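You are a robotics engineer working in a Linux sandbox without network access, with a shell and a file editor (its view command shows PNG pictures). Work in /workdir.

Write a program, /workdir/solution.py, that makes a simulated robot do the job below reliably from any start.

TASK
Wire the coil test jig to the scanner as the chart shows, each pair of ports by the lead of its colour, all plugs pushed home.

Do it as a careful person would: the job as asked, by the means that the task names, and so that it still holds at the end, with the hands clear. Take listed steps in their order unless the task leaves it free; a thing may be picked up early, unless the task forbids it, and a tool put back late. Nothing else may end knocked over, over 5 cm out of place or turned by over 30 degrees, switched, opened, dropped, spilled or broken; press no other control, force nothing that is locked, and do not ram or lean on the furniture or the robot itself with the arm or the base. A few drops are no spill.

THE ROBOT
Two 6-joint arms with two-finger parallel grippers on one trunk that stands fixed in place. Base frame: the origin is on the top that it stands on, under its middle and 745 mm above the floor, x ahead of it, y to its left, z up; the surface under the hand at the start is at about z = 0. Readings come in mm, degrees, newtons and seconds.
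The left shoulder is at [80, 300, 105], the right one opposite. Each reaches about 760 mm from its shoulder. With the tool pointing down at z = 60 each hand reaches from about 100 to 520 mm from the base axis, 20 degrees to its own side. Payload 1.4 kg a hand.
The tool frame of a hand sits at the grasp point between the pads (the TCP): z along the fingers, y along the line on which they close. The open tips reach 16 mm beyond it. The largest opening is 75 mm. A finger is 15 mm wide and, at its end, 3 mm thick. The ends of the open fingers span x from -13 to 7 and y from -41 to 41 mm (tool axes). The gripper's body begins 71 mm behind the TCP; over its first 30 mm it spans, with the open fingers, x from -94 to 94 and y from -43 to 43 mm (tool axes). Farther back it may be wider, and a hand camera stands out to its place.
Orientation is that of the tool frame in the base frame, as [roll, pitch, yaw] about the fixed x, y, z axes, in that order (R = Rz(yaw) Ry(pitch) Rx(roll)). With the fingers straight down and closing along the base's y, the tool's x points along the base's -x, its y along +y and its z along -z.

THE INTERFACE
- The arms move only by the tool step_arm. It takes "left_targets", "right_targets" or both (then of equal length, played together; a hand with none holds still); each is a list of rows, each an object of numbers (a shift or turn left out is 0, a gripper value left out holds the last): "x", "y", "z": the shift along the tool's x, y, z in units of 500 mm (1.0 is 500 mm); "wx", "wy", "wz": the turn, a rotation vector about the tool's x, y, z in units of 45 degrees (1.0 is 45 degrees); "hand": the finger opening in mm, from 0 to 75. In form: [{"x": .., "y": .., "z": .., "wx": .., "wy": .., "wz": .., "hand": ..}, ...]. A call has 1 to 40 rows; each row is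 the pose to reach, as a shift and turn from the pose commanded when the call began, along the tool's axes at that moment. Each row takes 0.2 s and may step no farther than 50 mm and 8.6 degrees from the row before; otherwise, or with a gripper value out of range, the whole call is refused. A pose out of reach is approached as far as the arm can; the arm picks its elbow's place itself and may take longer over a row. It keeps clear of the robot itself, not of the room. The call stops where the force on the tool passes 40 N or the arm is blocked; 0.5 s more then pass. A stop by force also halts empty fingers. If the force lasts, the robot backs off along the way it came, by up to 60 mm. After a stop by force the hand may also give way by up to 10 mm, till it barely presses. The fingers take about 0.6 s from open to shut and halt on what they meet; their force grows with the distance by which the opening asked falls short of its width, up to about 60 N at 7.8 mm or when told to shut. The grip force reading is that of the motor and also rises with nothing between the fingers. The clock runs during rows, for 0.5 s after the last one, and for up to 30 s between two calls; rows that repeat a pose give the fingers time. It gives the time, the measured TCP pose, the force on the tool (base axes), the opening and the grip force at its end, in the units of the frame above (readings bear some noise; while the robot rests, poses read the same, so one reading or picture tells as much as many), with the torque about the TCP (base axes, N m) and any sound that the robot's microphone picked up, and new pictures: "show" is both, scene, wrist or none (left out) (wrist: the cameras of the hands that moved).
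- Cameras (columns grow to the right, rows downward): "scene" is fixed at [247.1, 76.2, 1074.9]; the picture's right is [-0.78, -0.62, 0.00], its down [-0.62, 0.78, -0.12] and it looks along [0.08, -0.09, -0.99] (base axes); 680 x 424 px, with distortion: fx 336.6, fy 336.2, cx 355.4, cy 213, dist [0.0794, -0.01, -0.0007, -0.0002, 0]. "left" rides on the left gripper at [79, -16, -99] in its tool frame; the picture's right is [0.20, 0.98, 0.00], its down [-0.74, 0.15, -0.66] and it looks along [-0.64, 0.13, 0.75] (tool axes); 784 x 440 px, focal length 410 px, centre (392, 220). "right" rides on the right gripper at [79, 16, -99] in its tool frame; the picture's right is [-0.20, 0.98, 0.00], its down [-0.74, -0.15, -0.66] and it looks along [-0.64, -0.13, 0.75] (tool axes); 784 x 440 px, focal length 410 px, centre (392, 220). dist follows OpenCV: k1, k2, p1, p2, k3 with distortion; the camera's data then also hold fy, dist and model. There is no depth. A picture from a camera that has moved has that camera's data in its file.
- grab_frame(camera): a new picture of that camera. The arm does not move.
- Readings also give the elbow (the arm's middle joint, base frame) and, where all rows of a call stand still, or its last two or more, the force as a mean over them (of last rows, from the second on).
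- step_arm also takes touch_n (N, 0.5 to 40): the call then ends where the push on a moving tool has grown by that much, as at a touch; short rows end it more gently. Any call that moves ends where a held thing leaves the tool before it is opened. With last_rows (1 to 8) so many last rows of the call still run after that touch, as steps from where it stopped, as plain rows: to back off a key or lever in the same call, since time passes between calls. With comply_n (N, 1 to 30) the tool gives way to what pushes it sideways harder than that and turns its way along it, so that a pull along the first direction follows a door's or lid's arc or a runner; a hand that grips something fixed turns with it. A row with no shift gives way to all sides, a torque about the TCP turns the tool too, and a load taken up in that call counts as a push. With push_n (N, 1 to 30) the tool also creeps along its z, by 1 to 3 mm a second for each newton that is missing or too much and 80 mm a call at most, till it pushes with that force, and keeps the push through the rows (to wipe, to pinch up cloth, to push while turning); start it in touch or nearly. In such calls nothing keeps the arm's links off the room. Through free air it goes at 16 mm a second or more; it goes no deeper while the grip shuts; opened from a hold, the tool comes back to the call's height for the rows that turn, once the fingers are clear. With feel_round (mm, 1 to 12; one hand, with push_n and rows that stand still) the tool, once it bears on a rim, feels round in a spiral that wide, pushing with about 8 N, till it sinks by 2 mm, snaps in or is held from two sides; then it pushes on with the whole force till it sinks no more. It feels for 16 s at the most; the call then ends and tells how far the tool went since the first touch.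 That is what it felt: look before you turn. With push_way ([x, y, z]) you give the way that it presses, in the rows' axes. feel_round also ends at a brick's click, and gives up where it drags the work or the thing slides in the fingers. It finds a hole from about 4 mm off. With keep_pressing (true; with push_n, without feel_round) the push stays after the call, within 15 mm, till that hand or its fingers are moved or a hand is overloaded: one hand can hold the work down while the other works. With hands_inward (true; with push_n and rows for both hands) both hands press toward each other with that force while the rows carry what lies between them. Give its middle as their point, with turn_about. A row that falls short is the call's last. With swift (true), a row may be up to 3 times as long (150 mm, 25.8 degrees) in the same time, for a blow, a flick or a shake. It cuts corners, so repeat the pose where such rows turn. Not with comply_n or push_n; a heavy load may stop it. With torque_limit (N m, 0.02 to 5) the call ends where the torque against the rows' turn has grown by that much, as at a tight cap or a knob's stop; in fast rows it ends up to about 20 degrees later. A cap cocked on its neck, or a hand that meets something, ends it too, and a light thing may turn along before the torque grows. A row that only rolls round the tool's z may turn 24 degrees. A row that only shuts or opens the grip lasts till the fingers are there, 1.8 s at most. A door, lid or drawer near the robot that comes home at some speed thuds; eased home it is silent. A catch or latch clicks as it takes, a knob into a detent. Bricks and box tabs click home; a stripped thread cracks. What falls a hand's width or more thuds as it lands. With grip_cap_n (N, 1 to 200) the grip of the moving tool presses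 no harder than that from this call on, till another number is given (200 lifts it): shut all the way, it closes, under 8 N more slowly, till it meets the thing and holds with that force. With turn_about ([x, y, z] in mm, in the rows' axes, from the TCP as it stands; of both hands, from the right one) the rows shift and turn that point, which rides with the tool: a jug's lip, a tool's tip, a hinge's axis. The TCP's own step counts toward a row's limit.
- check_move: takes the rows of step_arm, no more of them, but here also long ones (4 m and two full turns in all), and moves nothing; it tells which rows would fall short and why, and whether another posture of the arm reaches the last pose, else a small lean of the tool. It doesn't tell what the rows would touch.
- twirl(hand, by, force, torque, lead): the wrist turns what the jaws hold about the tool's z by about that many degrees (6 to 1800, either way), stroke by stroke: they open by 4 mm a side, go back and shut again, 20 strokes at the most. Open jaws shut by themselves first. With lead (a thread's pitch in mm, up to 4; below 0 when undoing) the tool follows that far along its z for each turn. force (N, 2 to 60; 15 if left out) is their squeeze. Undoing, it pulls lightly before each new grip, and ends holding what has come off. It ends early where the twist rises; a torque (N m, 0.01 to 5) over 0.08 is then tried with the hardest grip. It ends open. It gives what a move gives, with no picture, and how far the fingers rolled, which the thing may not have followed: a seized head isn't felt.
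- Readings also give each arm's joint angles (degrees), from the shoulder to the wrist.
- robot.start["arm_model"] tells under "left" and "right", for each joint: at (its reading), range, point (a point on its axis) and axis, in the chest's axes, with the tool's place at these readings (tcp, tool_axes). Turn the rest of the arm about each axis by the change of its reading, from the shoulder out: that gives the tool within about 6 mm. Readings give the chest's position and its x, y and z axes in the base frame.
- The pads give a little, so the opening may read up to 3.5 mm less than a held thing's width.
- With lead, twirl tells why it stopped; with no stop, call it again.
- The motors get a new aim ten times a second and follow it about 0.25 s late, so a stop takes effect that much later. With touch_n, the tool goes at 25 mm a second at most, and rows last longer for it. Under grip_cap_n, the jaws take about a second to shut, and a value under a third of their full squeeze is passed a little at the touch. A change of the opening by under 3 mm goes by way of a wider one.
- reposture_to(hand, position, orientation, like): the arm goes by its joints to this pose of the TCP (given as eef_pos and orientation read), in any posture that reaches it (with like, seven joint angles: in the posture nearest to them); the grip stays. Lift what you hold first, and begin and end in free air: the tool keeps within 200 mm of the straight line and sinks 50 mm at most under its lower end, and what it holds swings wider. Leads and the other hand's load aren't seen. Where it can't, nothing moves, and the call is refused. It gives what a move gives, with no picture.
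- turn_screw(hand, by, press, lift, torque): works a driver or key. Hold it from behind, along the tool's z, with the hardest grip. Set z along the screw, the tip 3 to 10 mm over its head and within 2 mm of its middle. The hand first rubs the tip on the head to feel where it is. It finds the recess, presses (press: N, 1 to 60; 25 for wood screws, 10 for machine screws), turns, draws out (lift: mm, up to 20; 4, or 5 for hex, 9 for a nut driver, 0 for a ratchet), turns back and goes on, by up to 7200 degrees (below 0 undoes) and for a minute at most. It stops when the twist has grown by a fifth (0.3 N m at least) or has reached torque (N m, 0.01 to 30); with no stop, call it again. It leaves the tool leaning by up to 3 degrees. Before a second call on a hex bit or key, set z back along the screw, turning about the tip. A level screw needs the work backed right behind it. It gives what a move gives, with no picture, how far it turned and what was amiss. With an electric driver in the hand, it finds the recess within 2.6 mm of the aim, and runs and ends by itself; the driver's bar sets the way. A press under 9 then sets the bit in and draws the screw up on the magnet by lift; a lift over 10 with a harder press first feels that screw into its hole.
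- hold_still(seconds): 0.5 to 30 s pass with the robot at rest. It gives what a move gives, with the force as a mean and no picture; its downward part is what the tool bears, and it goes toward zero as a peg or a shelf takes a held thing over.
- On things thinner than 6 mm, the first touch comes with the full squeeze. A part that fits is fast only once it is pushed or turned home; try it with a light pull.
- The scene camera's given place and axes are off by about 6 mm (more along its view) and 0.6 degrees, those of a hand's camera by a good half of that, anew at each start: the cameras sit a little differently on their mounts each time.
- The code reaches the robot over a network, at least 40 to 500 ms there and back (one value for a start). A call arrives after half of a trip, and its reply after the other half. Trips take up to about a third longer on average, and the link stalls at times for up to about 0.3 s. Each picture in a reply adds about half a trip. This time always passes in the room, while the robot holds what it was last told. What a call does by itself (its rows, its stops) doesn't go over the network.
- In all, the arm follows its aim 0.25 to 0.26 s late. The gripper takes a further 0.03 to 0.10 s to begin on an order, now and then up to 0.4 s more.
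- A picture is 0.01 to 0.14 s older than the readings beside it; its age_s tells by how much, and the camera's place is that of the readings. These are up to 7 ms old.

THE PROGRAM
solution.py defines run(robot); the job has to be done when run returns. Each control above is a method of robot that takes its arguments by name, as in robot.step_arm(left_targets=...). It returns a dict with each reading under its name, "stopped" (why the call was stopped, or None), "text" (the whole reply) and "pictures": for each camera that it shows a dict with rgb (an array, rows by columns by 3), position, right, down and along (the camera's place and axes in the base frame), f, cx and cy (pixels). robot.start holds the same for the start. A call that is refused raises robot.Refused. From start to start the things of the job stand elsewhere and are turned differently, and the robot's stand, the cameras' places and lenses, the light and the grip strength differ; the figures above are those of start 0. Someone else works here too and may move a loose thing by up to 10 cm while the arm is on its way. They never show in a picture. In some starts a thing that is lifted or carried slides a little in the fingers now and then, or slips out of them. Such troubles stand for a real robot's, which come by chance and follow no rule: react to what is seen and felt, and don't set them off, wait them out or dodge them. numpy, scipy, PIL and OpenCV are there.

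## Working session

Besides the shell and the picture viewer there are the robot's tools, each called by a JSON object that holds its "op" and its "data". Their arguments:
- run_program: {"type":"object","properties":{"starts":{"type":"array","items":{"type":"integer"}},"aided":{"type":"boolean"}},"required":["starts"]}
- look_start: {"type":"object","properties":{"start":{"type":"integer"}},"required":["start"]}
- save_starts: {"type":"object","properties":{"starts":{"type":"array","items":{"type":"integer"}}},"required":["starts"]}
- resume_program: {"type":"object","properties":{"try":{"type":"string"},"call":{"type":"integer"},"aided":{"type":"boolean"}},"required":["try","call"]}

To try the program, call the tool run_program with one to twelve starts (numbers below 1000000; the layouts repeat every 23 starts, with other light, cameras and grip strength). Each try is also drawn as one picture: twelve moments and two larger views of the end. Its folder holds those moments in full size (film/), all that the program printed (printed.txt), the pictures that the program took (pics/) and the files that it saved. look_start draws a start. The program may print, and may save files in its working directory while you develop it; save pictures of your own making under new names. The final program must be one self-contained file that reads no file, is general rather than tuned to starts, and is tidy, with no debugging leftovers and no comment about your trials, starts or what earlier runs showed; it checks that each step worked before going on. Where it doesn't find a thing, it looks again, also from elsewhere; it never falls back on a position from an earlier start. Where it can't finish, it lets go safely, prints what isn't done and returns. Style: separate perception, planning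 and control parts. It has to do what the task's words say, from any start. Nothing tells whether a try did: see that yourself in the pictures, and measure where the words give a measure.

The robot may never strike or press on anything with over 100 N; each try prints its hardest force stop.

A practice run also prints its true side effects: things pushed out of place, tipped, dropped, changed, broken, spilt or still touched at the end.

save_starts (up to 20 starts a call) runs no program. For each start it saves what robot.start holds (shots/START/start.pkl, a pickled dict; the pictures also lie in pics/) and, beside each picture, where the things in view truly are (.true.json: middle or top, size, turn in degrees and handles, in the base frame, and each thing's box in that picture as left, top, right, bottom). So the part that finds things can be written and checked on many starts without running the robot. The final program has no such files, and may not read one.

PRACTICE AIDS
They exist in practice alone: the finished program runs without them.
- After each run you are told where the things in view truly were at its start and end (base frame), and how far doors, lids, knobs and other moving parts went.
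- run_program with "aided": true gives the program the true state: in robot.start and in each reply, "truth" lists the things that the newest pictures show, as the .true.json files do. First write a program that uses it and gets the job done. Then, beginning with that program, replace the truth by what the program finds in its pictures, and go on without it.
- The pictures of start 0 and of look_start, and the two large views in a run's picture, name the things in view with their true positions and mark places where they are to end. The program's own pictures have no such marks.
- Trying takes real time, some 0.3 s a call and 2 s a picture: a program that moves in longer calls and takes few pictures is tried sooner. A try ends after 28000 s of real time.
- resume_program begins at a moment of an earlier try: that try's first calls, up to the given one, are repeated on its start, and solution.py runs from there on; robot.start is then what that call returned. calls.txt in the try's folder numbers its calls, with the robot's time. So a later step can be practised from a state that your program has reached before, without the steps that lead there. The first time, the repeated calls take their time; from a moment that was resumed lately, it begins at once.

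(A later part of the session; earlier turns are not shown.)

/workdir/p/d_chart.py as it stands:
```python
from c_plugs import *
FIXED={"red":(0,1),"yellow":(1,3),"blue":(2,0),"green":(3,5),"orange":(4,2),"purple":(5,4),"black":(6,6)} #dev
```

```bash
cd /workdir; ls; wc -l p/*.py; cat p/a_base.py p/g_control.py
```

```text
an.py
base0.py
build.py
cal.pkl
cams4.pkl
dev.py
ed.py
ev.sh
g0.py
g1.py
g2.py
g3.py
g4.py
k0.py
k1.py
k2.py
k3.py
p
pics
replay.py
runs
shots
sight.pkl
solution.py
src
start0
t1.py
t10.py
t11.py
t12.py
t13.py
t14.py
t15.py
t16.py
t17.py
t18.py
t19.py
t2.py
t3.py
t4.py
t5.py
t6.py
t7.py
t8.py
t9.py
tools.py
tr.py
tx.py
v
  207 p/a_base.py
  329 p/b_panel.py
  149 p/c_plugs.py
    2 p/d_chart.py
   73 p/e_scene.py
  228 p/f_plan.py
  142 p/g_control.py
  253 p/h_skills.py
  137 p/i_job.py
 1520 total
"""Wires the coil test jig to the scanner as the wiring chart shows.

Parts: geometry, perception, planning, control and the job. Lengths are in mm, angles in
degrees and forces in N; places are in the base frame unless a name says otherwise.
"""
import collections
import contextlib
import itertools

import cv2
import numpy as np
from scipy.optimize import linear_sum_assignment
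from scipy.spatial.transform import Rotation

cv2.setNumThreads(1)

HANDS = ("left", "right")
SIDE = {"left": 1, "right": -1}

# A plug, along its axis from the middle of the barrel toward the pin.
BARREL_RADIUS, BARREL_HALF = 6.2, 14.5
CONE_END, PIN_END = -24.5, 31.5

# A front panel. Its frame lies in the middle port, with x into the box and z up.
PORT_HEIGHT, PORT_PITCH, PORT_COUNT = 42.0, 34.0, 7
PORTS = np.array([[0.0, PORT_PITCH * (3 - k), 0.0] for k in range(PORT_COUNT)])
LABEL_RISE = 19.5
BOX_HALF_WIDTH, BOX_DEPTH = 130.0, 105.0
BOX_HEIGHT = {"jig": 88.0, "scanner": 115.0}

# The gripper, in its tool frame. The toe is the corner of the fingertip that the camera sees.
TOE = np.array([7.0, 0.0, 15.0])
FINGER_SECTIONS = [(15, -4, 3), (-3, -19, 7), (-22, -38, 13), (-36, -56, 19), (-45, -75, 24), (-49, -94, 26), (-71, -94, 26)]
"""Sections of a finger: z, the x of its front edge and its thickness. The rear edge is straight."""


class Trouble(Exception):
    """A step did not work; the job may try it again in another way."""


class FellShort(Trouble):
    """An arm did not get to where it was sent."""


# ---------------------------------------------------------------------------------------------
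# Geometry
# ---------------------------------------------------------------------------------------------

UP = np.array([0.0, 0.0, 1.0])


def unit(vector):
    return np.asarray(vector, float) / np.linalg.norm(vector)


def turn(vector):
    return Rotation.from_rotvec(vector, degrees=True).as_matrix()


def turn_vector(matrix):
    return Rotation.from_matrix(matrix).as_rotvec(degrees=True)


def wrap(angle):
    return (angle + 180) % 360 - 180


def heading_of(direction):
    return np.degrees(np.arctan2(direction[1], direction[0]))


def tool_axes(heading, tilt, roll=0.0):
    """Fingers tilted forward from straight down, facing a heading and rolled about it."""
    return Rotation.from_euler("ZXY", [heading, roll, 180 - tilt], degrees=True).as_matrix()


def robust_fit(misses, spread, start=None, rounds=4, outlier=2.0):
    """Parameters, expected within a spread of zero, that make the misses (in units of their noise) small."""
    spread = np.asarray(spread, float)
    x = np.zeros(len(spread)) if start is None else start / spread
    for _ in range(rounds):
        now = misses(x * spread)
        J = np.column_stack([(misses((x + nudge) * spread) - now) / 1e-4 for nudge in np.eye(len(x)) * 1e-4])
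        weights = np.ones(len(now))
        for _ in range(6):
            step = np.linalg.solve(J.T * weights @ J + np.eye(len(x)), -J.T * weights @ now - x)
            weights = 1 / (1 + ((now + J @ step) / outlier) ** 2)
        x = x + step
    return x * spread


class Pose:
    """A rigid frame: origin p and axes R (columns). Calling it maps points out of the frame."""

    def __init__(self, p=(0, 0, 0), R=None):
        self.p = np.array(p, float)
        self.R = np.eye(3) if R is None else np.array(R, float)

    @staticmethod
    def level(x, y, z, heading):
        return Pose((x, y, z), turn([0, 0, heading]))

    @staticmethod
    def placing(own_point, at, R):
        """The frame with axes R that has one of its own points at a given place."""
        return Pose(np.asarray(at, float) - R @ own_point, R)

    @property
    def heading(self):
        return heading_of(self.R[:, 0])

    def __matmul__(self, other):
        return Pose(self.p + self.R @ other.p, self.R @ other.R)

    def __call__(self, points):
        return np.asarray(points, float) @ self.R.T + self.p

    def inv(self):
        return Pose(-self.R.T @ self.p, self.R.T)

    def shifted(self, by):
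        return Pose(self.p + by, self.R)

    def nudged(self, change):
        """Shifted and turned by six numbers, along and about its own axes."""
        return self @ Pose(change[:3], turn(change[3:]))

    def steps_to(self, other, length, angle):
        """Evenly spaced poses up to the other one, at most so far apart."""
        shift, swing = other.p - self.p, turn_vector(self.R.T @ other.R)
        count = int(np.ceil(max(np.linalg.norm(shift) / length, np.linalg.norm(swing) / angle, 1e-6)))
        shares = np.arange(1, count + 1) / count
        return [Pose(self.p + s * shift, self.R @ R) for s, R in zip(shares, turn(np.outer(shares, swing)))]


class Chain:
    """Kinematics of one arm, from the model that the robot reports."""

    def __init__(self, model, chest):
        self.used = [j for j, axis in enumerate(model["axis"]) if np.any(axis)]
        self.at, self.limits, points, axes = (np.array(model[key], float)[self.used] for key in ("at", "range", "point", "axis"))
        self.axes = axes / np.linalg.norm(axes, axis=1, keepdims=True)
        self.points = points + chest
        self.tool = Pose(np.add(model["tcp"], chest), Rotation.from_matrix(np.transpose(model["tool_axes"])).as_matrix())

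    def frames(self, q):
        """The tool's pose, each joint's axis and a point on each axis."""
        R, p = np.eye(3), np.zeros(3)
        axes, points = np.empty((6, 3)), np.empty((6, 3))
        for j, swing in enumerate(turn(self.axes * (q - self.at)[:, None])):
            axes[j], points[j] = R @ self.axes[j], R @ self.points[j] + p
            R = R @ swing
            p = points[j] - R @ self.points[j]
        return Pose(p, R) @ self.tool, axes, points

    def forward(self, q):
        return self.frames(q)[0]

    def jacobian(self, q, own_point=(0, 0, 0)):
        """Shift of a point of the tool, and the tool's turn, for each degree of each joint."""
        tool, axes, points = self.frames(q)
        return np.vstack([np.radians(np.cross(axes, tool(own_point) - points)).T, axes.T])

    def inverse(self, pose, seed):
        """Joint angles for a pose, or None where there are none near the seed."""
        q = np.array(seed, float)
        for _ in range(25):
            now, axes, points = self.frames(q)
            miss = np.r_[pose.p - now.p, 3 * turn_vector(pose.R @ now.R.T)]
            if np.abs(miss).max() < 0.01:
                return q
            J = np.vstack([np.radians(np.cross(axes, now.p - points)).T, 3 * axes.T])
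            step = np.linalg.solve(J.T @ J + 1e-3 * np.eye(6), J.T @ miss)
            q += step / max(1.0, np.abs(step).max() / 30)
        return None

    def margin(self, q):
        """How far the joints are from their limits."""
        return -np.inf if q is None else min((q - self.limits[:, 0]).min(), (self.limits[:, 1] - q).min())


class ArmModel:
    """Where hand and camera truly are: the chain with calibrated joint offsets, joint gains and camera mount."""

    SPREAD = np.repeat([2.2, 0.02, 2.2, 0.25], [6, 6, 3, 3])
    MID_POSTURE = np.array([0, 10, 95, 50, 90, 0])

    def __init__(self, chain, mount):
        self.chain, self.given_mount = chain, mount
        self.set_errors(np.zeros(len(self.SPREAD)))

    def set_errors(self, errors):
        self.errors, self.gains, self.mount = errors, 1 + errors[6:12], self.given_mount.nudged(errors[12:])
        self.offsets = errors[:6] - errors[6:12] * self.MID_POSTURE

    def tool(self, q):
        return self.chain.forward(q * self.gains + self.offsets)

    def joints(self, tool, seed):
        q = self.chain.inverse(tool, seed * self.gains + self.offsets)
        return None if q is None else (q - self.offsets) / self.gains


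def finger_corners(opening, side):
    """Corners of one finger in the tool frame, section by section."""
    return np.array([[[x, side * (opening / 2 + y), z] for x in (TOE[0], front) for y in (0, thickness)]
                     for z, front, thickness in FINGER_SECTIONS])
from f_plan import *


# ---------------------------------------------------------------------------------------------
# Control: the arms
# ---------------------------------------------------------------------------------------------

def read_pose(reply, hand):
    return Pose(reply[hand + "_eef_pos"], Rotation.from_euler("xyz", reply[hand + "_orientation"], degrees=True).as_matrix())


class Arm:
    """One arm. Its joints are soft and stick, so each is aimed beyond its goal by a lead that is learnt as it moves."""

    STIFFNESS = np.radians([80, 80, 80, 10, 10, 10]) * 1000
    """N mm for each degree by which a joint is held off its aim."""
    SCATTER = np.array([0.12, 0.28, 0.33, 0.25, 0.2, 0.2])
    """Degrees by which a joint that slips and sticks misses its goal."""

    def __init__(self, robot, hand):
        self.robot, self.hand = robot, hand
        start, picture = robot.start, robot.start["pictures"][hand]
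        camera = Pose(picture["position"], Rotation.from_matrix(np.transpose([picture["right"], picture["down"], picture["along"]])).as_matrix())
        self.model = ArmModel(Chain(start["arm_model"][hand], np.array(start["chest position"])), read_pose(start, hand).inv() @ camera)
        self.leads = np.array([[-1], [1]]) * [0.38, 1.05, 1.05, 1.0, 0.78, 0.62]
        self.going = np.zeros(6)
        self.note(start)
        self.command = self.reading

    def note(self, reply):
        self.reading = read_pose(reply, self.hand)
        rough = np.array(reply[self.hand + "_joint angles"])[self.model.chain.used]
        exact = self.model.chain.inverse(self.reading, rough)
        self.q = rough if exact is None else exact
        self.opening, self.force = reply[self.hand + "_grip_width"], np.array(reply[self.hand + "_contact_force"])
        self.heard = str(reply.get("heard") or "")
        self.clock = reply["clock"] #dev
        self.picture = (reply.get("pictures") or {}).get(self.hand)

    @property
    def tool(self):
        return self.model.tool(self.q)

    def view(self):
        """The picture that came with the last move, or else a new one."""
        return View(self.picture or self.robot.grab_frame(camera=self.hand)["pictures"][self.hand], self.model, self.q, self.opening)

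    def take_up(self):
        """Makes the place where the arm has come to a stop the one from which it is commanded."""
        self.command = self.reading
        angles = Rotation.from_matrix(self.reading.R).as_euler("xyz", degrees=True)
        with contextlib.suppress(self.robot.Refused):
            self.note(self.robot.reposture_to(hand=self.hand, position=self.reading.p.tolist(), orientation=angles.tolist()))

    def lead(self, motion):
        """By how much the aims have to lie beyond the joints' goals for a motion; joints that stay are held midway."""
        return self.leads.mean(axis=0) + np.clip(motion / 0.06, -1, 1) * (self.leads[1] - self.leads[0]) / 2

    def aims_for(self, way):
        aims = [goal + self.lead(goal - before) for before, goal in zip([self.q] + way, way)]
        return aims + [aims[-1], aims[-1], way[-1] + self.lead(np.zeros(6))]

    def learn(self, before, goal):
        """Corrects the leads from where the joints came to rest after a free move from before to goal."""
        motion = goal - before
        for joint in np.nonzero(np.abs(motion) > 0.3)[0]:
            self.leads[int(motion[joint] > 0), joint] += 0.25 * np.clip(goal[joint] - self.q[joint], -0.6, 0.6)

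    def poses_for(self, aims):
        """The commanded poses, one for each row, that go through some aims."""
        poses = [self.command]
        for aim in aims:
            poses += poses[-1].steps_to(self.model.chain.forward(aim), 40, 8.3)
        return poses[1:]

    def rows_for(self, poses, opening):
        rows = []
        for pose in poses:
            step = self.command.inv() @ pose
            rows.append(dict(zip(("x", "y", "z", "wx", "wy", "wz"), np.r_[step.p / 500, turn_vector(step.R) / 45].tolist())))
            if opening is not None:
                rows[-1]["hand"] = float(opening)
        self.command = poses[-1]
        return rows

    def send(self, aims, opening=None, look=False):
        play({self: aims}, opening, look)

    def follow(self, way, opening=None, look=False, free=True):
        """Moves along a list of postures; free tells that it ends in free air."""
        before = ([self.q] + way)[-2]
        self.send(self.aims_for(way), opening, look)
        self.going = np.where(np.abs(way[-1] - before) > 0.06, np.sign(way[-1] - before), self.going)
        if free:
            self.learn(before, way[-1])

    def grip(self, opening, bias=0.0):
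        """Opens or shuts the fingers, with the joints held midway but for a bias."""
        self.send([self.q + self.lead(np.zeros(6)) + bias] * 4, opening)

    def correction(self, point, goal, weights):
        """The posture that best brings a point of the tool to where it is at a goal pose. A joint that moves
        stops only roughly where it should, so only those move whose help is worth that."""
        weigh = np.diag([0, 0, 0, 0.5, 0.5, 0.5])
        weigh[:3, :3] = weights
        J = weigh @ self.model.chain.jacobian(self.q * self.model.gains + self.model.offsets, point) * self.model.gains
        miss = weigh @ np.r_[goal(point) - self.tool(point), turn_vector(goal.R @ self.tool.R.T)]
        options = []
        for moving in itertools.product((0, 1), repeat=6):
            motion = np.linalg.solve((J * moving).T @ (J * moving) + 0.05 * np.eye(6), (J * moving).T @ miss)
            scatter = (self.SCATTER * np.where(motion * self.going < 0, 1.4, 1) + np.maximum(1.5 * self.SCATTER - np.abs(motion), 0)) * moving
            options.append((np.sum((J @ motion - miss) ** 2) + np.sum((J * scatter) ** 2), motion))
        return self.q + min(options, key=lambda option: option[0])[1]

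    def give(self, point, force):
        """By how much the joints yield when a point of the tool pushes with a force."""
        return np.degrees(self.model.chain.jacobian(self.q, point)[:3].T @ force) / self.STIFFNESS


def play(aims, opening=None, look=False):
    """Sends one or both arms through their lists of aims, so that they arrive together."""
    poses = {arm: arm.poses_for(way) for arm, way in aims.items()}
    count = max(map(len, poses.values()))
    poses = {arm: [arm.command] * (count - len(way)) + way for arm, way in poses.items()}
    robot = next(iter(aims)).robot
    for first in range(0, count, 40):
        rows = {arm.hand + "_targets": arm.rows_for(way[first:first + 40], opening) for arm, way in poses.items()}
        try:
            reply = robot.step_arm(**rows, show="wrist" if look and first + 40 >= count else "none")
        except robot.Refused as refusal:
            reply = {**robot.hold_still(seconds=0.5), "stopped": refusal}
        short = "out of reach" in reply["text"]
        if short or reply["stopped"]: print("   !!", reply["stopped"], [(k, v) for k, v in reply.items() if "reach" in k]) #dev
        for arm in aims:
            arm.note(reply)
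        astray = max(np.linalg.norm(arm.reading.p - arm.command.p) for arm in aims)
        for arm in aims if short or reply["stopped"] else ():
            arm.take_up()
        if reply["stopped"]:
            raise Trouble(f"a move was stopped: {reply['stopped']}")
        if short and astray > 12:
            raise FellShort("a move fell short")
```

```bash
cd /workdir; cat p/h_skills.py
```

```text
from g_control import *


# ---------------------------------------------------------------------------------------------
# Control: what one arm does with a plug
# ---------------------------------------------------------------------------------------------

PIN_LENGTH = PIN_END - BARREL_HALF
PIN_TIP = np.array([PIN_END, 0.0, 0.0])


class Aim:
    """Where a port's hole may truly be, seen from where the pictures put it, given the tries that missed it."""

    OFFSETS = np.array(list(itertools.product(np.arange(-6, 6.1, 0.5), repeat=2)))
    CATCH = 1.7

    def __init__(self):
        self.odds = (1 + np.sum((self.OFFSETS / [1.2, 1.8]) ** 2, axis=1) / 4) ** -3

    def catches(self, offsets):
        return 1 / (1 + (np.linalg.norm(np.atleast_2d(offsets)[:, None] - self.OFFSETS, axis=2) / self.CATCH) ** 6)

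    def best(self):
        return self.OFFSETS[np.argmax(self.catches(self.OFFSETS) @ self.odds)]

    def missed(self, offsets):
        self.odds *= 1 - 0.85 * self.catches(offsets).max(axis=0)


class Worker:
    """One arm with its camera. held is the pose, in the tool frame, of the plug that it holds."""

    def __init__(self, arm, scene):
        self.arm, self.scene, self.planner = arm, scene, Planner(arm, scene)
        self.partner = self.held = self.colour = None
        self.away = Pose((270, 385 * SIDE[arm.hand], 160), tool_axes(0, 20))

    def say(self, *a): print(f"{self.arm.clock:7.1f} #{self.arm.robot.n - 1} {self.arm.hand[0]}", *[np.round(x, 1) if isinstance(x, (np.ndarray, float)) else x for x in a], flush=True) #dev

    def make_way(self, goal):
        """Gets out of the way if the other hand is to come near."""
        if np.linalg.norm(self.arm.tool.p - goal.p) < 340 and np.linalg.norm(self.arm.tool.p - self.away.p) > 25:
            self.arm.follow(self.planner.route(self.away))

    def go(self, goal, opening=None, look=False):
        self.partner.make_way(goal)
        try:
            self.arm.follow(self.planner.route(goal, self.held), opening, look)
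        except FellShort:
            self.partner.make_way(self.partner.arm.tool)
            self.arm.follow(self.planner.route(goal, self.held), opening, look)

    def slide(self, goal, look=False, free=True):
        way = self.planner.line(self.arm.q, goal)
        if way is None:
            raise Trouble("a straight move is out of reach")
        self.arm.follow(way, look=look, free=free)

    def servo(self, point, goal, weights=np.eye(3), free=True):
        """A short move that brings a point of the tool to where it is at a goal pose, and a new view."""
        if np.linalg.norm(goal(point) - self.arm.tool(point)) > 22:
            self.slide(goal, True, free)
        else:
            self.arm.follow([self.arm.correction(point, goal, weights)], look=True, free=free)
        return self.arm.view()

    def rise(self, by, look=False):
        """Lifts the hand by a shift, or by as much of it as the arm can."""
        ways = (self.planner.line(self.arm.q, self.arm.tool.shifted(share * np.asarray(by))) for share in (1, 0.6, 0.3))
        self.arm.follow(next(filter(None, ways), [self.arm.q]), look=look)

    def inspect(self, colour, plug):
        """The exact pose of a loose plug, from a look steeply down on it."""
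        pose = self.planner.look_pose(plug.p, plug.heading)
        if pose is None:
            raise Trouble("the plug cannot be looked at")
        self.go(pose, 40, look=True)
        view = self.arm.view()
        masks = colour_masks(view)
        self.scene.map_cables(view, masks)
        found = self.scene.plugs_in(view, colour, masks)
        self.say("inspect", [(p.p.round(0).tolist(), round(p.heading), round(float(s), 2)) for p, s in found]) #dev
        if not found:
            raise Trouble("the plug is not where it was seen")
        return max(found, key=lambda item: item[1] - np.linalg.norm(item[0].p - plug.p) / 100)[0]

    def come_round(self, colour, plug, grip):
        """Lowers the open fingers round a plug under the camera's watch; gives the plug's pose as last seen."""
        self.go((plug @ grip).shifted(UP * 25), GRIP_OPENING, look=True)
        view, reach = self.arm.view(), 8
        for tries_left in range(7, -1, -1):
            seen, share = track_plug(view, colour_masks(view)[colour], plug, reach)
            moved = plug.inv()(seen.p) #dev
            if share > 0.3:
                plug, reach = Pose.level(*seen.p, seen.heading), 4
            elif reach > 4:
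                raise Trouble("the plug is not under the fingers")
            along, across, height = plug.inv()(self.arm.tool(TOE)) - grip(TOE)
            self.say("track", moved, "share", round(share, 2), "miss", np.array([along, across, height])) #dev
            in_line = abs(along) < 3.5 and abs(across) < 4
            if in_line and height < (3.2 if tries_left > 4 else 5.5):
                return plug
            down = height < 15 and (in_line or height > 6) and abs(across) < 5
            view = self.servo(TOE, (plug @ grip).shifted(UP * (0.5 if down else 11)), free=not down)
        raise Trouble("the fingers do not get round the plug")

    def pick(self, colour, plug, grip):
        """Grips a plug, with the fingertips bearing lightly on the table, and lifts it."""
        plug = self.come_round(colour, plug, grip)
        held = self.arm.tool.inv() @ plug
        lower = self.arm.correction(TOE, self.arm.tool.shifted(-UP * 6), np.eye(3)) - self.arm.q
        self.arm.grip(0, bias=0.25 * lower + 0.6 * (self.arm.lead(lower) - self.arm.lead(0 * lower)))
        pitch = turn_vector(grip.R @ held.R)[1]
        self.colour, self.held = colour, Pose(held.p * [1, 0, 1], grip.R.T @ turn([0, pitch, 0])) @ Pose((-1.5, 0, 0))
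        self.say("gripped", self.arm.opening) #dev
        if not 9.5 < self.arm.opening < 12.5:
            self.let_go()
            raise Trouble("the fingers did not close on the plug alone")
        self.rise(UP * 35, look=True)
        self.check_hold(self.arm.view())

    def check_hold(self, view=None):
        """Makes sure that the plug is still in the fingers, and notes how it sits there if a view shows that well."""
        if self.arm.opening < 8:
            self.held = None
            raise Trouble("the plug slipped out of the fingers")
        if view:
            held, share = held_plug(view, colour_masks(view)[self.colour], self.held)
            self.say("  held", (self.held.inv() @ held)(PIN_TIP) - PIN_TIP, turn_vector(self.held.R.T @ held.R), "share", round(share, 2), "w", self.arm.opening) #dev
            if share > 0.33:
                self.held = held

    def let_go(self, opening=GRIP_OPENING):
        self.arm.grip(opening)
        self.held = None
        self.rise(UP * 30)

    def lay(self, stage):
        """Lays the held plug on the table. It is drawn there lengthwise, so that its cable does not swing it round."""
        tool = stage @ self.held.inv()
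        starts = [(stage @ Pose((-back, 0, 20)) @ self.held.inv()) for back in (110, 85, 60, 35, 0)]
        start = next((pose for pose in starts if self.planner.fits(pose, 10.0)), starts[-1])
        self.say("lay drag", np.linalg.norm(start.p - tool.p)) #dev
        self.go(start)
        self.check_hold()
        self.slide(tool.shifted(UP * 15))
        self.slide(tool.shifted(UP * 1.5), free=False)
        self.let_go(30)

    def before_port(self, box, gap, offset=(0, 0)):
        """The tool's pose with the pin's tip that far before its port, and as well in line with it as there is room for."""
        tip = self.scene.home(self.colour, box) @ Pose((BARREL_HALF - gap, *offset))
        usual = USUAL_GRIP.R
        R = tip.R @ turn(np.clip(turn_vector(self.held.R.T @ usual.T), -4, [4, 8, 4])) @ usual
        return Pose.placing(self.held(PIN_TIP), tip.p, R)

    def tip_from_port(self, box):
        return self.scene.home(self.colour, box).inv()(self.arm.tool(self.held(PIN_TIP))) - [BARREL_HALF, 0, 0]

    def face_port(self, box):
        """Carries the plug to where the camera shows the panel, and finds that again."""
        poses = [self.before_port(box, gap, (0, rise)) for gap, rise in ((95, 28), (70, 28), (45, 20), (70, 50))]
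        for pose in [pose for pose in poses if self.planner.reach(pose) is not None]:
            self.go(pose, look=True)
            view = self.arm.view()
            self.check_hold(view)
            before = self.scene.panels[box].pose #dev
            if self.scene.panels[box].locate(view, widely=True):
                self.say("panel", before.inv()(self.scene.panels[box].pose.p), turn_vector(before.R.T @ self.scene.panels[box].pose.R)) #dev
                return
        raise Trouble(f"the {box} is not in sight")

    def line_up(self, box, gaps, offset):
        """Brings the pin's tip close before its port, by gaps that get smaller."""
        panel = self.scene.panels[box]
        for gap in gaps:
            view = self.servo(self.held(PIN_TIP), self.before_port(box, gap, offset), np.diag([0.5, 1, 1]) @ panel.pose.R.T)
            self.check_hold(view if gap > 10 else None)
            found = panel.locate(view)
            if not found and gap > 20:
                raise Trouble(f"the {box} is not in sight")
            tip = self.tip_from_port(box)
            self.say("line", gap, "tip", tip, "found" if found else "NOT FOUND") #dev
            if tip[0] > -8 and np.linalg.norm(tip[1:] - offset) < 1.5:
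                break

    def push(self, box, offset, steps):
        """Aims the pin at growing depths with growing force; after each step, gives that depth and where the tip is."""
        tip, port, R = self.held(PIN_TIP), self.scene.home(self.colour, box), self.arm.tool.R
        posture = lambda depth: self.planner.reach(Pose.placing(tip, port([BARREL_HALF + depth, *offset]), R), self.arm.q, margin=0.0)
        for depth, force in steps:
            goal, beyond = posture(depth), posture(depth + 2)
            if goal is None or beyond is None:
                raise Trouble("the port is out of reach")
            self.arm.send([goal + self.arm.lead(beyond - goal) + self.arm.give(tip, force * port.R[:, 0])])
            self.say("  push", depth, force, self.tip_from_port(box), "F", self.arm.force, self.arm.opening, self.arm.heard) #dev
            self.check_hold()
            yield depth, self.tip_from_port(box)

    def enters(self, box, aim, offset):
        """Feels whether the pin goes into the hole."""
        path = []
        for depth, tip in self.push(box, offset, ((-2, 0), (0, 0), (2, 0), (4, 0), (6, 1), (8, 2), (10, 3), (12, 4))):
            path.append(tip)
            if tip[0] > 7.5:
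                return True
            if depth - tip[0] > 6:
                break
        aim.missed([tip[1:] for tip in path if tip[0] > path[-1][0] - 1.5])
        return False

    def snaps_home(self, box):
        """Pushes a pin that has entered on until it is heard to snap in."""
        steps = [(13, 3.5), (16, 5), (18, 6), (19, 8), (19, 9.5), (19, 11), (19, 12.5), (19, 14), (19, 15.5), (19, 17)]
        for _, tip in self.push(box, self.tip_from_port(box)[1:], steps):
            if "snap" in self.arm.heard:
                return True
            if tip[0] > PIN_LENGTH + 8:
                break
        return False

    def relax(self):
        self.arm.send([self.arm.q + self.arm.lead(np.zeros(6))])

    def insert(self, box):
        """Pushes the held plug home in its port of a box and lets go of it."""
        self.face_port(box)
        aim, gaps, pushes = Aim(), (32, 15, 5, 5), 0
        for _ in range(9):
            offset = aim.best()
            self.line_up(box, gaps, offset)
            entered = self.enters(box, aim, offset)
            snapped = entered and self.snaps_home(box)
            self.relax()
            if snapped:
                self.arm.grip(20)
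                self.held = None
                self.rise(self.scene.panels[box].pose.R @ [-10, 0, 28], look=True)
                view = self.arm.view() #dev
                self.scene.panels[box].locate(view); home = self.scene.home(self.colour, box) #dev
                seen, share = track_plug(view, colour_masks(view)[self.colour], home, 4); self.say("after", home.inv()(seen.p), round(share, 2)) #dev
                return
            self.say("MISSED", offset, entered) #dev
            pushes += entered
            if entered:
                self.slide(self.before_port(box, 10 - self.tip_from_port(box)[0] + PIN_LENGTH, self.tip_from_port(box)[1:]), look=True)
                self.scene.panels[box].locate(self.arm.view(), widely=True)
            if pushes > 1:
                break
            gaps = (15, 5, 5)
        self.slide(self.before_port(box, 30))
        raise Trouble("the plug does not go home")
```

```bash
cd /workdir; cat p/i_job.py p/f_plan.py p/e_scene.py
```

```text
from h_skills import *


# ---------------------------------------------------------------------------------------------
# The job
# ---------------------------------------------------------------------------------------------

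Look = collections.namedtuple("Look", "x y z heading tilt roll opening", defaults=(0, 0))
"""A pose of the left hand; the right hand takes its mirror image."""

REST = Look(280, 300, 155, -90, 5, opening=75)
CALIBRATION_LOOKS = [REST, Look(230, 200, 150, -60, 0, opening=75), Look(250, 200, 150, 0, 0), Look(290, 160, 190, 0, 35),
                     Look(280, 170, 170, -12, 24), Look(300, 300, 190, -35, 35), Look(320, 140, 160, 20, 35), Look(320, 190, 170, 0, 35, -25)]
MORE_PANEL_LOOKS = [Look(290, 160, 190, -15, 35), Look(260, 150, 170, 10, 24), Look(270, 220, 180, -28, 28), Look(270, 260, 180, 10, 28),
                    Look(240, 140, 170, -20, 22)]
TABLE_LOOKS = [REST._replace(opening=0), Look(330, 160, 140, -90, 0, opening=75), Look(200, 160, 140, -90, 0, opening=75),
               Look(250, 200, 150, 0, 0), Look(200, 130, 150, -20, 0, opening=75), Look(300, 300, 150, 20, 0, opening=75),
               Look(210, 300, 150, 40, 0, opening=75)]


class Job:
    def __init__(self, robot):
        self.scene = Scene()
        self.arms = [Arm(robot, hand) for hand in HANDS]
        left, right = [Worker(arm, self.scene) for arm in self.arms]
        left.partner, right.partner = right, left
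        self.workers = {"left": left, "right": right}
        self.planners = {hand: worker.planner for hand, worker in self.workers.items()}
        self.setbacks = collections.Counter()

    def say(self, *a): max(self.workers.values(), key=lambda w: w.arm.clock).say(*a) #dev

    def aims_for(self, look, planner):
        arm, side = planner.arm, SIDE[planner.arm.hand]
        goal = Pose((look.x, side * look.y, look.z), tool_axes(side * look.heading, look.tilt, side * look.roll))
        goal = next((lower for lower in (goal.shifted(-UP * by) for by in range(0, 50, 8)) if planner.reach(lower) is not None), goal)
        there = np.linalg.norm(arm.tool.p - goal.p) < 12 and np.linalg.norm(turn_vector(goal.R.T @ arm.tool.R)) < 6
        return [arm.q + arm.lead(np.zeros(6))] * 3 if there else arm.aims_for(planner.route(goal))

    def look(self, look):
        """Brings both hands to a look and gives their views."""
        for _ in range(3):
            with contextlib.suppress(FellShort):
                play({planner.arm: self.aims_for(look, planner) for planner in self.planners.values()}, look.opening, look=True)
                break
        return [arm.view() for arm in self.arms]

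    def prepare(self):
        """Finds the boxes, calibrates the arms on them and reads the chart."""
        for arm in self.arms:
            arm.take_up()
        views = [view for look in CALIBRATION_LOOKS for view in self.look(look)]
        for look in MORE_PANEL_LOOKS + [None]:
            discover_panels(self.scene.panels, views[4:])
            if len(self.scene.panels) == 2 and calibrate(self.scene.panels, views):
                break
            if look is None:
                raise Trouble("the jig and the scanner were not both found")
            views += self.look(look)
        self.say("panels", [(n, p.pose.p.round(0), round(p.pose.heading, 1)) for n, p in self.scene.panels.items()], len(views)) #dev
        self.scene.wiring = {c: dict(jig=a, scanner=b) for c, (a, b) in FIXED.items()}

    def next_step(self):
        """Looks over the table, from further places if need be, and plans what to do with one of the plugs."""
        self.scene.survey(self.look(REST))
        for look in TABLE_LOOKS + [None]:
            begun = [colour for colour in self.scene.wiring if len(self.scene.open_ends(colour)) == 1]
            self.say("loose", ' '.join(c[:3] + ''.join('(%d,%d,%d;%.2f)' % (*p.p[:2], p.heading, s) for p, s in f) for c, f in self.scene.loose.items() if f)) #dev
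            if look is not TABLE_LOOKS[0] or all(self.scene.loose[colour] for colour in begun):
                for colour, plug in ranked_plugs(self.scene, self.setbacks):
                    step = plan_step(self.planners, self.scene, colour, plug)
                    if step:
                        return step
                    self.say("no plan", colour, plug.p) #dev
            if look:
                self.scene.survey(self.look(look), afresh=False)
        return None

    def carry_out(self, step):
        self.say("STEP", step.hand, step.colour, step.plug.p, step.plug.heading, step.box, step.stage and (step.stage.p, step.stage.heading)) #dev
        worker = self.workers[step.hand]
        plug = worker.inspect(step.colour, step.plug)
        step = plan_step(self.planners, self.scene, step.colour, plug)
        if step is None:
            raise Trouble("the plug cannot be gripped where it lies")
        self.say("step", step.hand, step.colour, step.plug.p, step.plug.heading, step.box, step.stage and (step.stage.p, step.stage.heading), heading_of(step.grip.R[:, 1]) - 90) #dev
        if step.hand != worker.arm.hand:
            worker = self.workers[step.hand]
            plug = worker.inspect(step.colour, plug)
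        worker.pick(step.colour, plug, step.grip)
        if step.box:
            worker.insert(step.box)
            self.say("SEATED", step.colour, step.box) #dev
            self.scene.seated.add((step.colour, step.box))
        else:
            worker.lay(step.stage)

    def recover(self):
        """Lays down what the hands still hold."""
        for worker in self.workers.values():
            if worker.held is not None:
                tool = lambda stage: stage @ worker.held.inv()
                poses, costs = stages(self.scene, worker.colour, worker.arm.tool @ worker.held)
                stage = next((stage for stage in (poses[k] for k in np.argsort(costs)) if worker.planner.fits(tool(stage), 15.0)), None)
                with contextlib.suppress(Trouble):
                    worker.lay(stage) if stage else None
                if worker.held is not None:
                    worker.let_go()

    def wire(self):
        for _ in range(45):
            if len(self.scene.seated) == 2 * len(self.scene.wiring):
                break
            if max(a.clock for a in self.arms) > LIMIT: break #dev
            step = self.next_step()
            if step is None:
                break
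            try:
                self.carry_out(step)
            except Trouble as trouble:
                self.say("TROUBLE", trouble) #dev
                self.setbacks[step.colour] += 1
                self.recover()
        self.look(REST)


def run(robot):
    import sys; sys.path.insert(0, '/workdir/src'); from rec import Rec; robot = Rec(robot); out, sys.stdout = sys.stdout, open('dev.txt', 'w', buffering=1) #dev
    job = Job(robot)
    try:
        job.prepare()
        job.wire()
    except Trouble as trouble:
        print("Stopped:", trouble)
    sys.stdout = out; print('troubles', sum(job.setbacks.values())) #dev
    print("seated", len(job.scene.seated))
LIMIT = 400 #dev
from e_scene import *


# ---------------------------------------------------------------------------------------------
# Planning
# ---------------------------------------------------------------------------------------------

GRIP_TILT, GRIP_OPENING = 42.0, 24.0
"""With this tilt the camera clears the table at the pick and the gripper clears the boxes at the ports."""
TRAVEL_HEIGHT = 72.0
POLE_CLEARANCE = 80.0


def grip_pose(tilt=GRIP_TILT, roll=0.0, reverse=False, slide=0.0):
    """The tool's pose in the frame of a plug that lies on the table, with the fingertips just on the table."""
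    R = tool_axes(180 * reverse, tilt, roll)
    tips = finger_corners(GRIP_OPENING - 4, 1)[0] @ R.T, finger_corners(GRIP_OPENING - 4, -1)[0] @ R.T
    lowest = np.min(tips, axis=(0, 1))[2]
    middle = R @ (TOE if tilt > 25 else TOE - [5, 0, 0])
    height = max(middle[2] - lowest, 0) - BARREL_RADIUS
    along = slide - 7.5 * (tilt == GRIP_TILT)
    return Pose(np.array([along, -height * np.tan(np.radians(roll)) * (-1) ** reverse, height]) - middle, R)


def gripper_points(hand):
    """Points on the outside of the gripper and its camera, in the tool frame."""
    fingers = [finger_corners(GRIP_OPENING, side).reshape(-1, 3) for side in (1, -1)]
    body = [[47 * np.cos(a) - 45, 47 * np.sin(a), z] for a in np.radians(range(0, 360, 30)) for z in (-71, -100, -135, -180)]
    camera = list(itertools.product((74, 104), np.array([-16, 16]) - 16 * SIDE[hand], (-130, -100)))
    return np.vstack([*fingers, body, camera])


class Planner:
    """Poses and ways for one arm that are within its reach and clear of the things round it."""

    def __init__(self, arm, scene):
        self.arm, self.scene = arm, scene
        self.points = gripper_points(arm.hand)

    def twist(self, tool):
        """The bearing of the wrist from the shoulder, and about how far the hand is turned from it."""
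        bearing = heading_of(tool([-45, 0, -165]) - self.arm.model.chain.points[0])
        return bearing, wrap(heading_of(tool.R[:, 1]) - 90 - bearing)

    def reach(self, tool, seed=None, margin=3.0):
        """Joint angles for a pose of the tool, or None."""
        if seed is None:
            bearing, twist = np.multiply(self.twist(tool), SIDE[self.arm.hand])
            seed = np.array([-bearing, 20, 90, 40, 90, np.clip(twist, -100, 100)])
        q = self.arm.model.joints(tool, seed)
        if self.arm.model.chain.margin(q) < margin:
            return None
        elbow, wrist = self.arm.model.chain.frames(q)[2][2:4]
        return q if np.linalg.norm(np.linspace(elbow, wrist, 12)[:, :2], axis=1).min() > POLE_CLEARANCE + 2 * margin else None

    def clearance(self, tool, held=None):
        """The least distance of the gripper, and of a plug in it, from boxes, seated plugs and the robot."""
        points = tool(self.points if held is None else np.vstack([self.points, held([[PIN_END, 0, 0], [0, 0, 0]])]))
        x, y, z = points.T
        gaps = [np.hypot(x, y) - np.where(z < 90, 50, 35), np.hypot(x - 60, np.abs(y) - 300) - 60 + np.maximum(z - 150, 0)]
        for panel in self.scene.panels.values():
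            low, high = panel.pose.inv()(panel.corners())[[0, -1]]
            beyond = np.abs(panel.pose.inv()(points) - (low + high) / 2) - (high - low) / 2
            gaps.append(np.linalg.norm(np.maximum(beyond, 0), axis=1) + np.minimum(beyond.max(axis=1), 0))
        for end in self.scene.seated:
            local = self.scene.home(*end).inv()(points)
            local[:, 0] -= np.clip(local[:, 0], CONE_END - 10, BARREL_HALF)
            gaps.append(np.linalg.norm(local, axis=1) - BARREL_RADIUS)
        gaps.append(290 + SIDE[self.arm.hand] * y)
        return np.min(gaps)

    def fits(self, tool, clear, rise=40.0):
        """Whether the tool can come down to a pose from above, that far clear of things."""
        poses = [tool.shifted(UP * height) for height in (0, rise / 2, rise)]
        if min(self.clearance(pose) for pose in poses) < clear:
            return False
        q = self.reach(tool)
        return q is not None and self.reach(poses[-1], q) is not None

    def line(self, q, goal, length=12.0):
        """Joint angles along a straight line from a posture to a pose of the tool, or None."""
        way = [q]
        for pose in self.arm.model.tool(q).steps_to(goal, length, 5.0):
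            way.append(self.reach(pose, way[-1], margin=1.5))
            if way[-1] is None:
                return None
        return way[1:]

    def raised(self, q):
        """The way straight up from a posture to the height at which the hand travels."""
        tool = self.arm.model.tool(q)
        rise = TRAVEL_HEIGHT - tool(self.points)[:, 2].min()
        for share, back in ((1, 0), (1, 20), (0.7, 0), (0.7, 30), (0.4, 0)) if rise > 3 else ():
            goal = tool.shifted(UP * rise * share - back * unit(tool.R[:, 2] * [1, 1, 0] + 1e-6))
            way = self.line(q, goal, 25.0)
            if way and self.clearance(goal) > min(self.clearance(tool), 10) - 3:
                return way
        return []

    def route(self, goal, held=None):
        """Joint angles along a way to a pose: up, across and down."""
        end = self.reach(goal, margin=1.5)
        if end is None:
            raise Trouble("a pose is out of reach")
        up, down = [self.arm.q] + self.raised(self.arm.q), self.raised(end)[::-1] + [end]
        ends = [self.arm.model.tool(q) for q in (up[-1], down[0])]
        floor = min(TRAVEL_HEIGHT, *(tool(self.points)[:, 2].min() for tool in ends)) - 10
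        needed = min(15, *(self.clearance(tool, held) - 2 for tool in ends))
        ways = []
        for dx, dz in ((0, 0), (0, 25), (-40, 15), (40, 15), (-80, 25), (80, 25), (0, 60), (-60, 60), (-130, 40), (130, 40)):
            between = [up[-1] + share * (down[0] - up[-1]) for share in (0.15, 0.5, 0.85)]
            between = [self.reach(self.arm.model.tool(q).shifted([dx, 0, dz]), q, margin=1.5) for q in between]
            if all(q is not None for q in between):
                way = subdivided([up[-1], *between, down[0]], 4.0)
                tools = [self.arm.model.tool(q) for q in way]
                spare = min(min(self.clearance(tool, held) - needed, tool(self.points)[:, 2].min() - floor) for tool in tools)
                ways.append((spare, way))
                if spare >= 0:
                    break
        spare, way = max(ways, key=lambda item: item[0], default=(-np.inf, None))
        if spare < -10:
            raise Trouble("there is no clear way")
        return up[1:] + way + down[1:]

    def look_pose(self, point, heading):
        """A pose from which the camera looks steeply down on a point, facing a heading if it can."""
        for swing in (0, -25, 25, -50, 50, -80, 80, -120, 120, 180):
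            for tilt, back, height in ((10, 30, 88), (22, 50, 88), (22, 85, 100)):
                R = tool_axes(heading + swing, tilt)
                tool = Pose(point * [1, 1, 0] + turn(UP * (heading + swing)) @ [-back, 0, height], R)
                if self.clearance(tool) > 18 and self.reach(tool) is not None:
                    return tool
        return None

    def can_insert(self, colour, box):
        tool = self.scene.home(colour, box) @ Pose((12, 0, 0)) @ USUAL_GRIP
        return self.reach(tool, margin=4.0) is not None and self.reach(tool.shifted(UP * 35)) is not None

    def can_pick(self, plug, grip):
        return self.fits(plug @ grip, 4.0)


def subdivided(way, angle):
    """A way through postures in steps of at most that many degrees of any joint; the first is left out."""
    steps = []
    for first, last in zip(way, way[1:]):
        steps += list(np.linspace(first, last, int(np.abs(last - first).max() / angle) + 2)[1:])
    return steps


def patch_of(along, across):
    return np.array([[x, y, 0.0] for x in along for y in across])


FINGER_ROOM = patch_of(np.arange(-7, 8, 2), [-15, -13, -11, 11, 13, 15])
BARREL_TOP = patch_of(np.arange(-16, 17, 2), [-3, 0, 3])
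STAGE_ROOM = patch_of(np.arange(-30, 31, 4), np.arange(-20, 21, 4))
USUAL_GRIP = grip_pose()
OTHER_GRIPS = [grip_pose(tilt, roll, reverse) for roll in (0, 18, -18) for reverse in (False, True) for tilt in (GRIP_TILT, 20, 0)]


Step = collections.namedtuple("Step", "hand colour plug grip box stage", defaults=(None, None))
"""What to do with a loose plug: plug it into a box, or lay it at a stage, which is a better place."""


def best_slide(scene, plug):
    """Where along a plug the fingers meet the fewest cables, and how covered that place is."""
    slides = np.array([0, -2.0, 2.0])
    covers = scene.cover(plug(FINGER_ROOM + np.outer(slides - 6, [1, 0, 0])[:, None]))
    best = np.argmin(covers + 0.01 * np.abs(slides))
    return slides[best], covers[best]


def stages(scene, colour, plug):
    """Places to lay a plug down, each with a cost that is low where the table is clear and the way is short."""
    poses = [Pose.level(x, y, BARREL_RADIUS, heading) for x in range(200, 361, 20) for y in range(-200, 201, 20)
             for heading in (0, -15, 15, -30, 30, -50, 50, -75, 75, -100, 100)]
    for box in set(BOX_HEIGHT) - set(scene.open_ends(colour)):
        tail = scene.home(colour, box)([CONE_END, 0, 0])
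        poses = [pose for pose in poses if np.linalg.norm(pose([CONE_END - 30, 0, 0]) - tail) < 370]
    places = np.array([pose(STAGE_ROOM) for pose in poses])
    costs = 10 * scene.cover(places, but=colour) + 3 * scene.cover(places)
    return poses, costs + [np.linalg.norm(pose.p - plug.p) / 1000 + abs(wrap(pose.heading - plug.heading)) / 150 for pose in poses]


def plan_direct(planners, scene, colour, plug):
    """A step in which one arm picks a plug up and plugs it in, or None."""
    grip = grip_pose(slide=best_slide(scene, plug)[0])
    for hand in sorted(HANDS, key=lambda hand: SIDE[hand] * (plug.heading - plug.p[1] / 4)):
        planner = planners[hand]
        boxes = sorted(scene.open_ends(colour), key=lambda box: -SIDE[hand] * scene.home(colour, box).p[1])
        boxes = [box for box in boxes if planner.can_insert(colour, box)]
        if boxes and planner.can_pick(plug, grip):
            return Step(hand, colour, plug, grip, box=boxes[0])
    return None


def plan_move(planners, scene, colour, plug):
    """A step that lays a plug where it can be picked up for a port, or else for a further move; or None."""
    inserters = [planner for planner in planners.values() if any(planner.can_insert(colour, box) for box in scene.open_ends(colour))]
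    hands = sorted(HANDS, key=lambda hand: SIDE[hand] * (plug.heading - plug.p[1] / 4))
    picks = list(itertools.islice(((hand, grip) for grip in OTHER_GRIPS for hand in hands if planners[hand].can_pick(plug, grip)), 3))
    poses, costs = stages(scene, colour, plug)
    for takers in inserters, planners.values():
        for hand, grip in picks:
            spare = lambda planner, tool: 115 - abs(planner.twist(tool)[1])
            giving = np.array([spare(planners[hand], pose @ grip) for pose in poses])
            taking = np.array([max(spare(taker, pose @ USUAL_GRIP) for taker in takers) for pose in poses])
            order = np.argsort(costs + np.maximum(70 - taking, 0) / 25)
            for stage in [poses[k] for k in order if giving[k] > 0 and taking[k] > 10][:150]:
                if planners[hand].fits(stage @ grip, 15.0) and any(taker.fits(stage @ USUAL_GRIP, 15.0) for taker in takers):
                    return Step(hand, colour, plug, grip, stage=stage)
    return None


def plan_step(planners, scene, colour, plug):
    return plan_direct(planners, scene, colour, plug) or plan_move(planners, scene, colour, plug)


def ranked_plugs(scene, setbacks):
    """The loose plugs: leads that are begun first, then those that lie free and near the boxes."""
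    def cost(colour, plug, score):
        covered = scene.cover(plug(BARREL_TOP)[None], but=colour)[0] + best_slide(scene, plug)[1]
        begun = len(scene.open_ends(colour)) == 1
        return 5 * covered - plug.p[0] / 150 - 2.5 * begun - 4 * min(score, 0.75) + 1.2 * setbacks[colour]

    plugs = [(colour, plug, score) for colour, found in scene.loose.items() for plug, score in found]
    return [item[:2] for item in sorted(plugs, key=lambda item: cost(*item))]
from d_chart import *


# ---------------------------------------------------------------------------------------------
# Perception: what is known of the table
# ---------------------------------------------------------------------------------------------

class Scene:
    """The boxes, the plugs that are seated, the plugs that lie loose and where cables cover the table."""

    MAP_CORNER, MAP_CELL, MAP_SIZE = np.array([0.0, -500.0, 2.0]), 2.0, (280, 500)

    def __init__(self):
        self.panels, self.wiring = {}, {}
        self.seated = set()
        self.loose = {colour: [] for colour in COLOURS}
        self.cables = {colour: np.full(self.MAP_SIZE[::-1], 0.1, np.float32) for colour in COLOURS}

    def open_ends(self, colour):
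        return [box for box in BOX_HEIGHT if (colour, box) not in self.seated]

    def home(self, colour, box):
        """The pose of a plug that is pushed home in the port that the chart gives it."""
        return self.panels[box].pose @ Pose(PORTS[self.wiring[colour][box]] - [BARREL_HALF, 0, 0])

    def free_table(self, points):
        """Which points lie within the work area and clear of the boxes and the robot's feet."""
        x, y, _ = points.T
        free = (x > 20) & (x < 540) & (np.abs(y) < 480) & (np.hypot(x, y) > 52) & ((x > 102) | (np.abs(y) < 190))
        for panel in self.panels.values():
            depth, across, _ = panel.pose.inv()(points).T
            free &= (depth < -2) | (np.abs(across) > BOX_HALF_WIDTH + 2)
        return free

    def plugs_in(self, view, colour, masks):
        """The loose plugs of a colour that a view shows."""
        seated = [self.home(colour, box) for box in BOX_HEIGHT if (colour, box) in self.seated]
        boxes = [panel.corners() for panel in self.panels.values()] if colour == "black" else []

        def allowed(points):
            rays = points - view.camera.p
            rays /= np.linalg.norm(rays, axis=1, keepdims=True)
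            off_seated = [np.linalg.norm(np.cross(rays, plug.p - view.camera.p), axis=1) > 24 for plug in seated]
            return np.all([self.free_table(points), *off_seated], axis=0)

        found = find_plugs(view, masks[colour], view.unhidden(boxes), allowed)
        return [(plug, score) for plug, score in found if score > 0.55 and allowed(plug.p[None])[0]]

    def map_cables(self, view, masks):
        """Enters what a view shows of the table, as far as it shows it sharply, into the maps of the cables."""
        flat = lambda image: view.sheet(image, self.MAP_CORNER, [self.MAP_CELL, 0, 0], [0, self.MAP_CELL, 0], self.MAP_SIZE)
        rows, columns = np.mgrid[:self.MAP_SIZE[1], :self.MAP_SIZE[0]] * self.MAP_CELL
        away = np.hypot(columns + self.MAP_CORNER[0] - view.camera.p[0], rows + self.MAP_CORNER[1] - view.camera.p[1])
        shown = (flat(view.unhidden()) > 0.99) & (away < 2.1 * view.camera.p[2])
        for colour, mask in masks.items():
            self.cables[colour][shown] = flat(mask if colour != "black" else mask ** 3)[shown]

    def cover(self, points, but=None):
        """How much of some places on the table is covered by leads, from 0 to 1."""
        cells = (points[..., :2] - self.MAP_CORNER[:2]) / self.MAP_CELL
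        return sample(np.max([cables for colour, cables in self.cables.items() if colour != but], axis=0), cells).mean(axis=-1)

    def survey(self, views, afresh=True):
        """Brings the loose plugs and the cables up to date."""
        found = {colour: [] if afresh else self.loose[colour] for colour in COLOURS}
        for view in views:
            masks = colour_masks(view)
            self.map_cables(view, masks)
            for colour in self.wiring:
                if self.open_ends(colour):
                    plugs = self.plugs_in(view, colour, masks)
                    found[colour] += [(plug, score - np.linalg.norm(plug.p - view.camera.p) / 5000) for plug, score in plugs]
        self.loose = {colour: distinct(plugs, 16)[:len(self.open_ends(colour))] for colour, plugs in found.items()}
```

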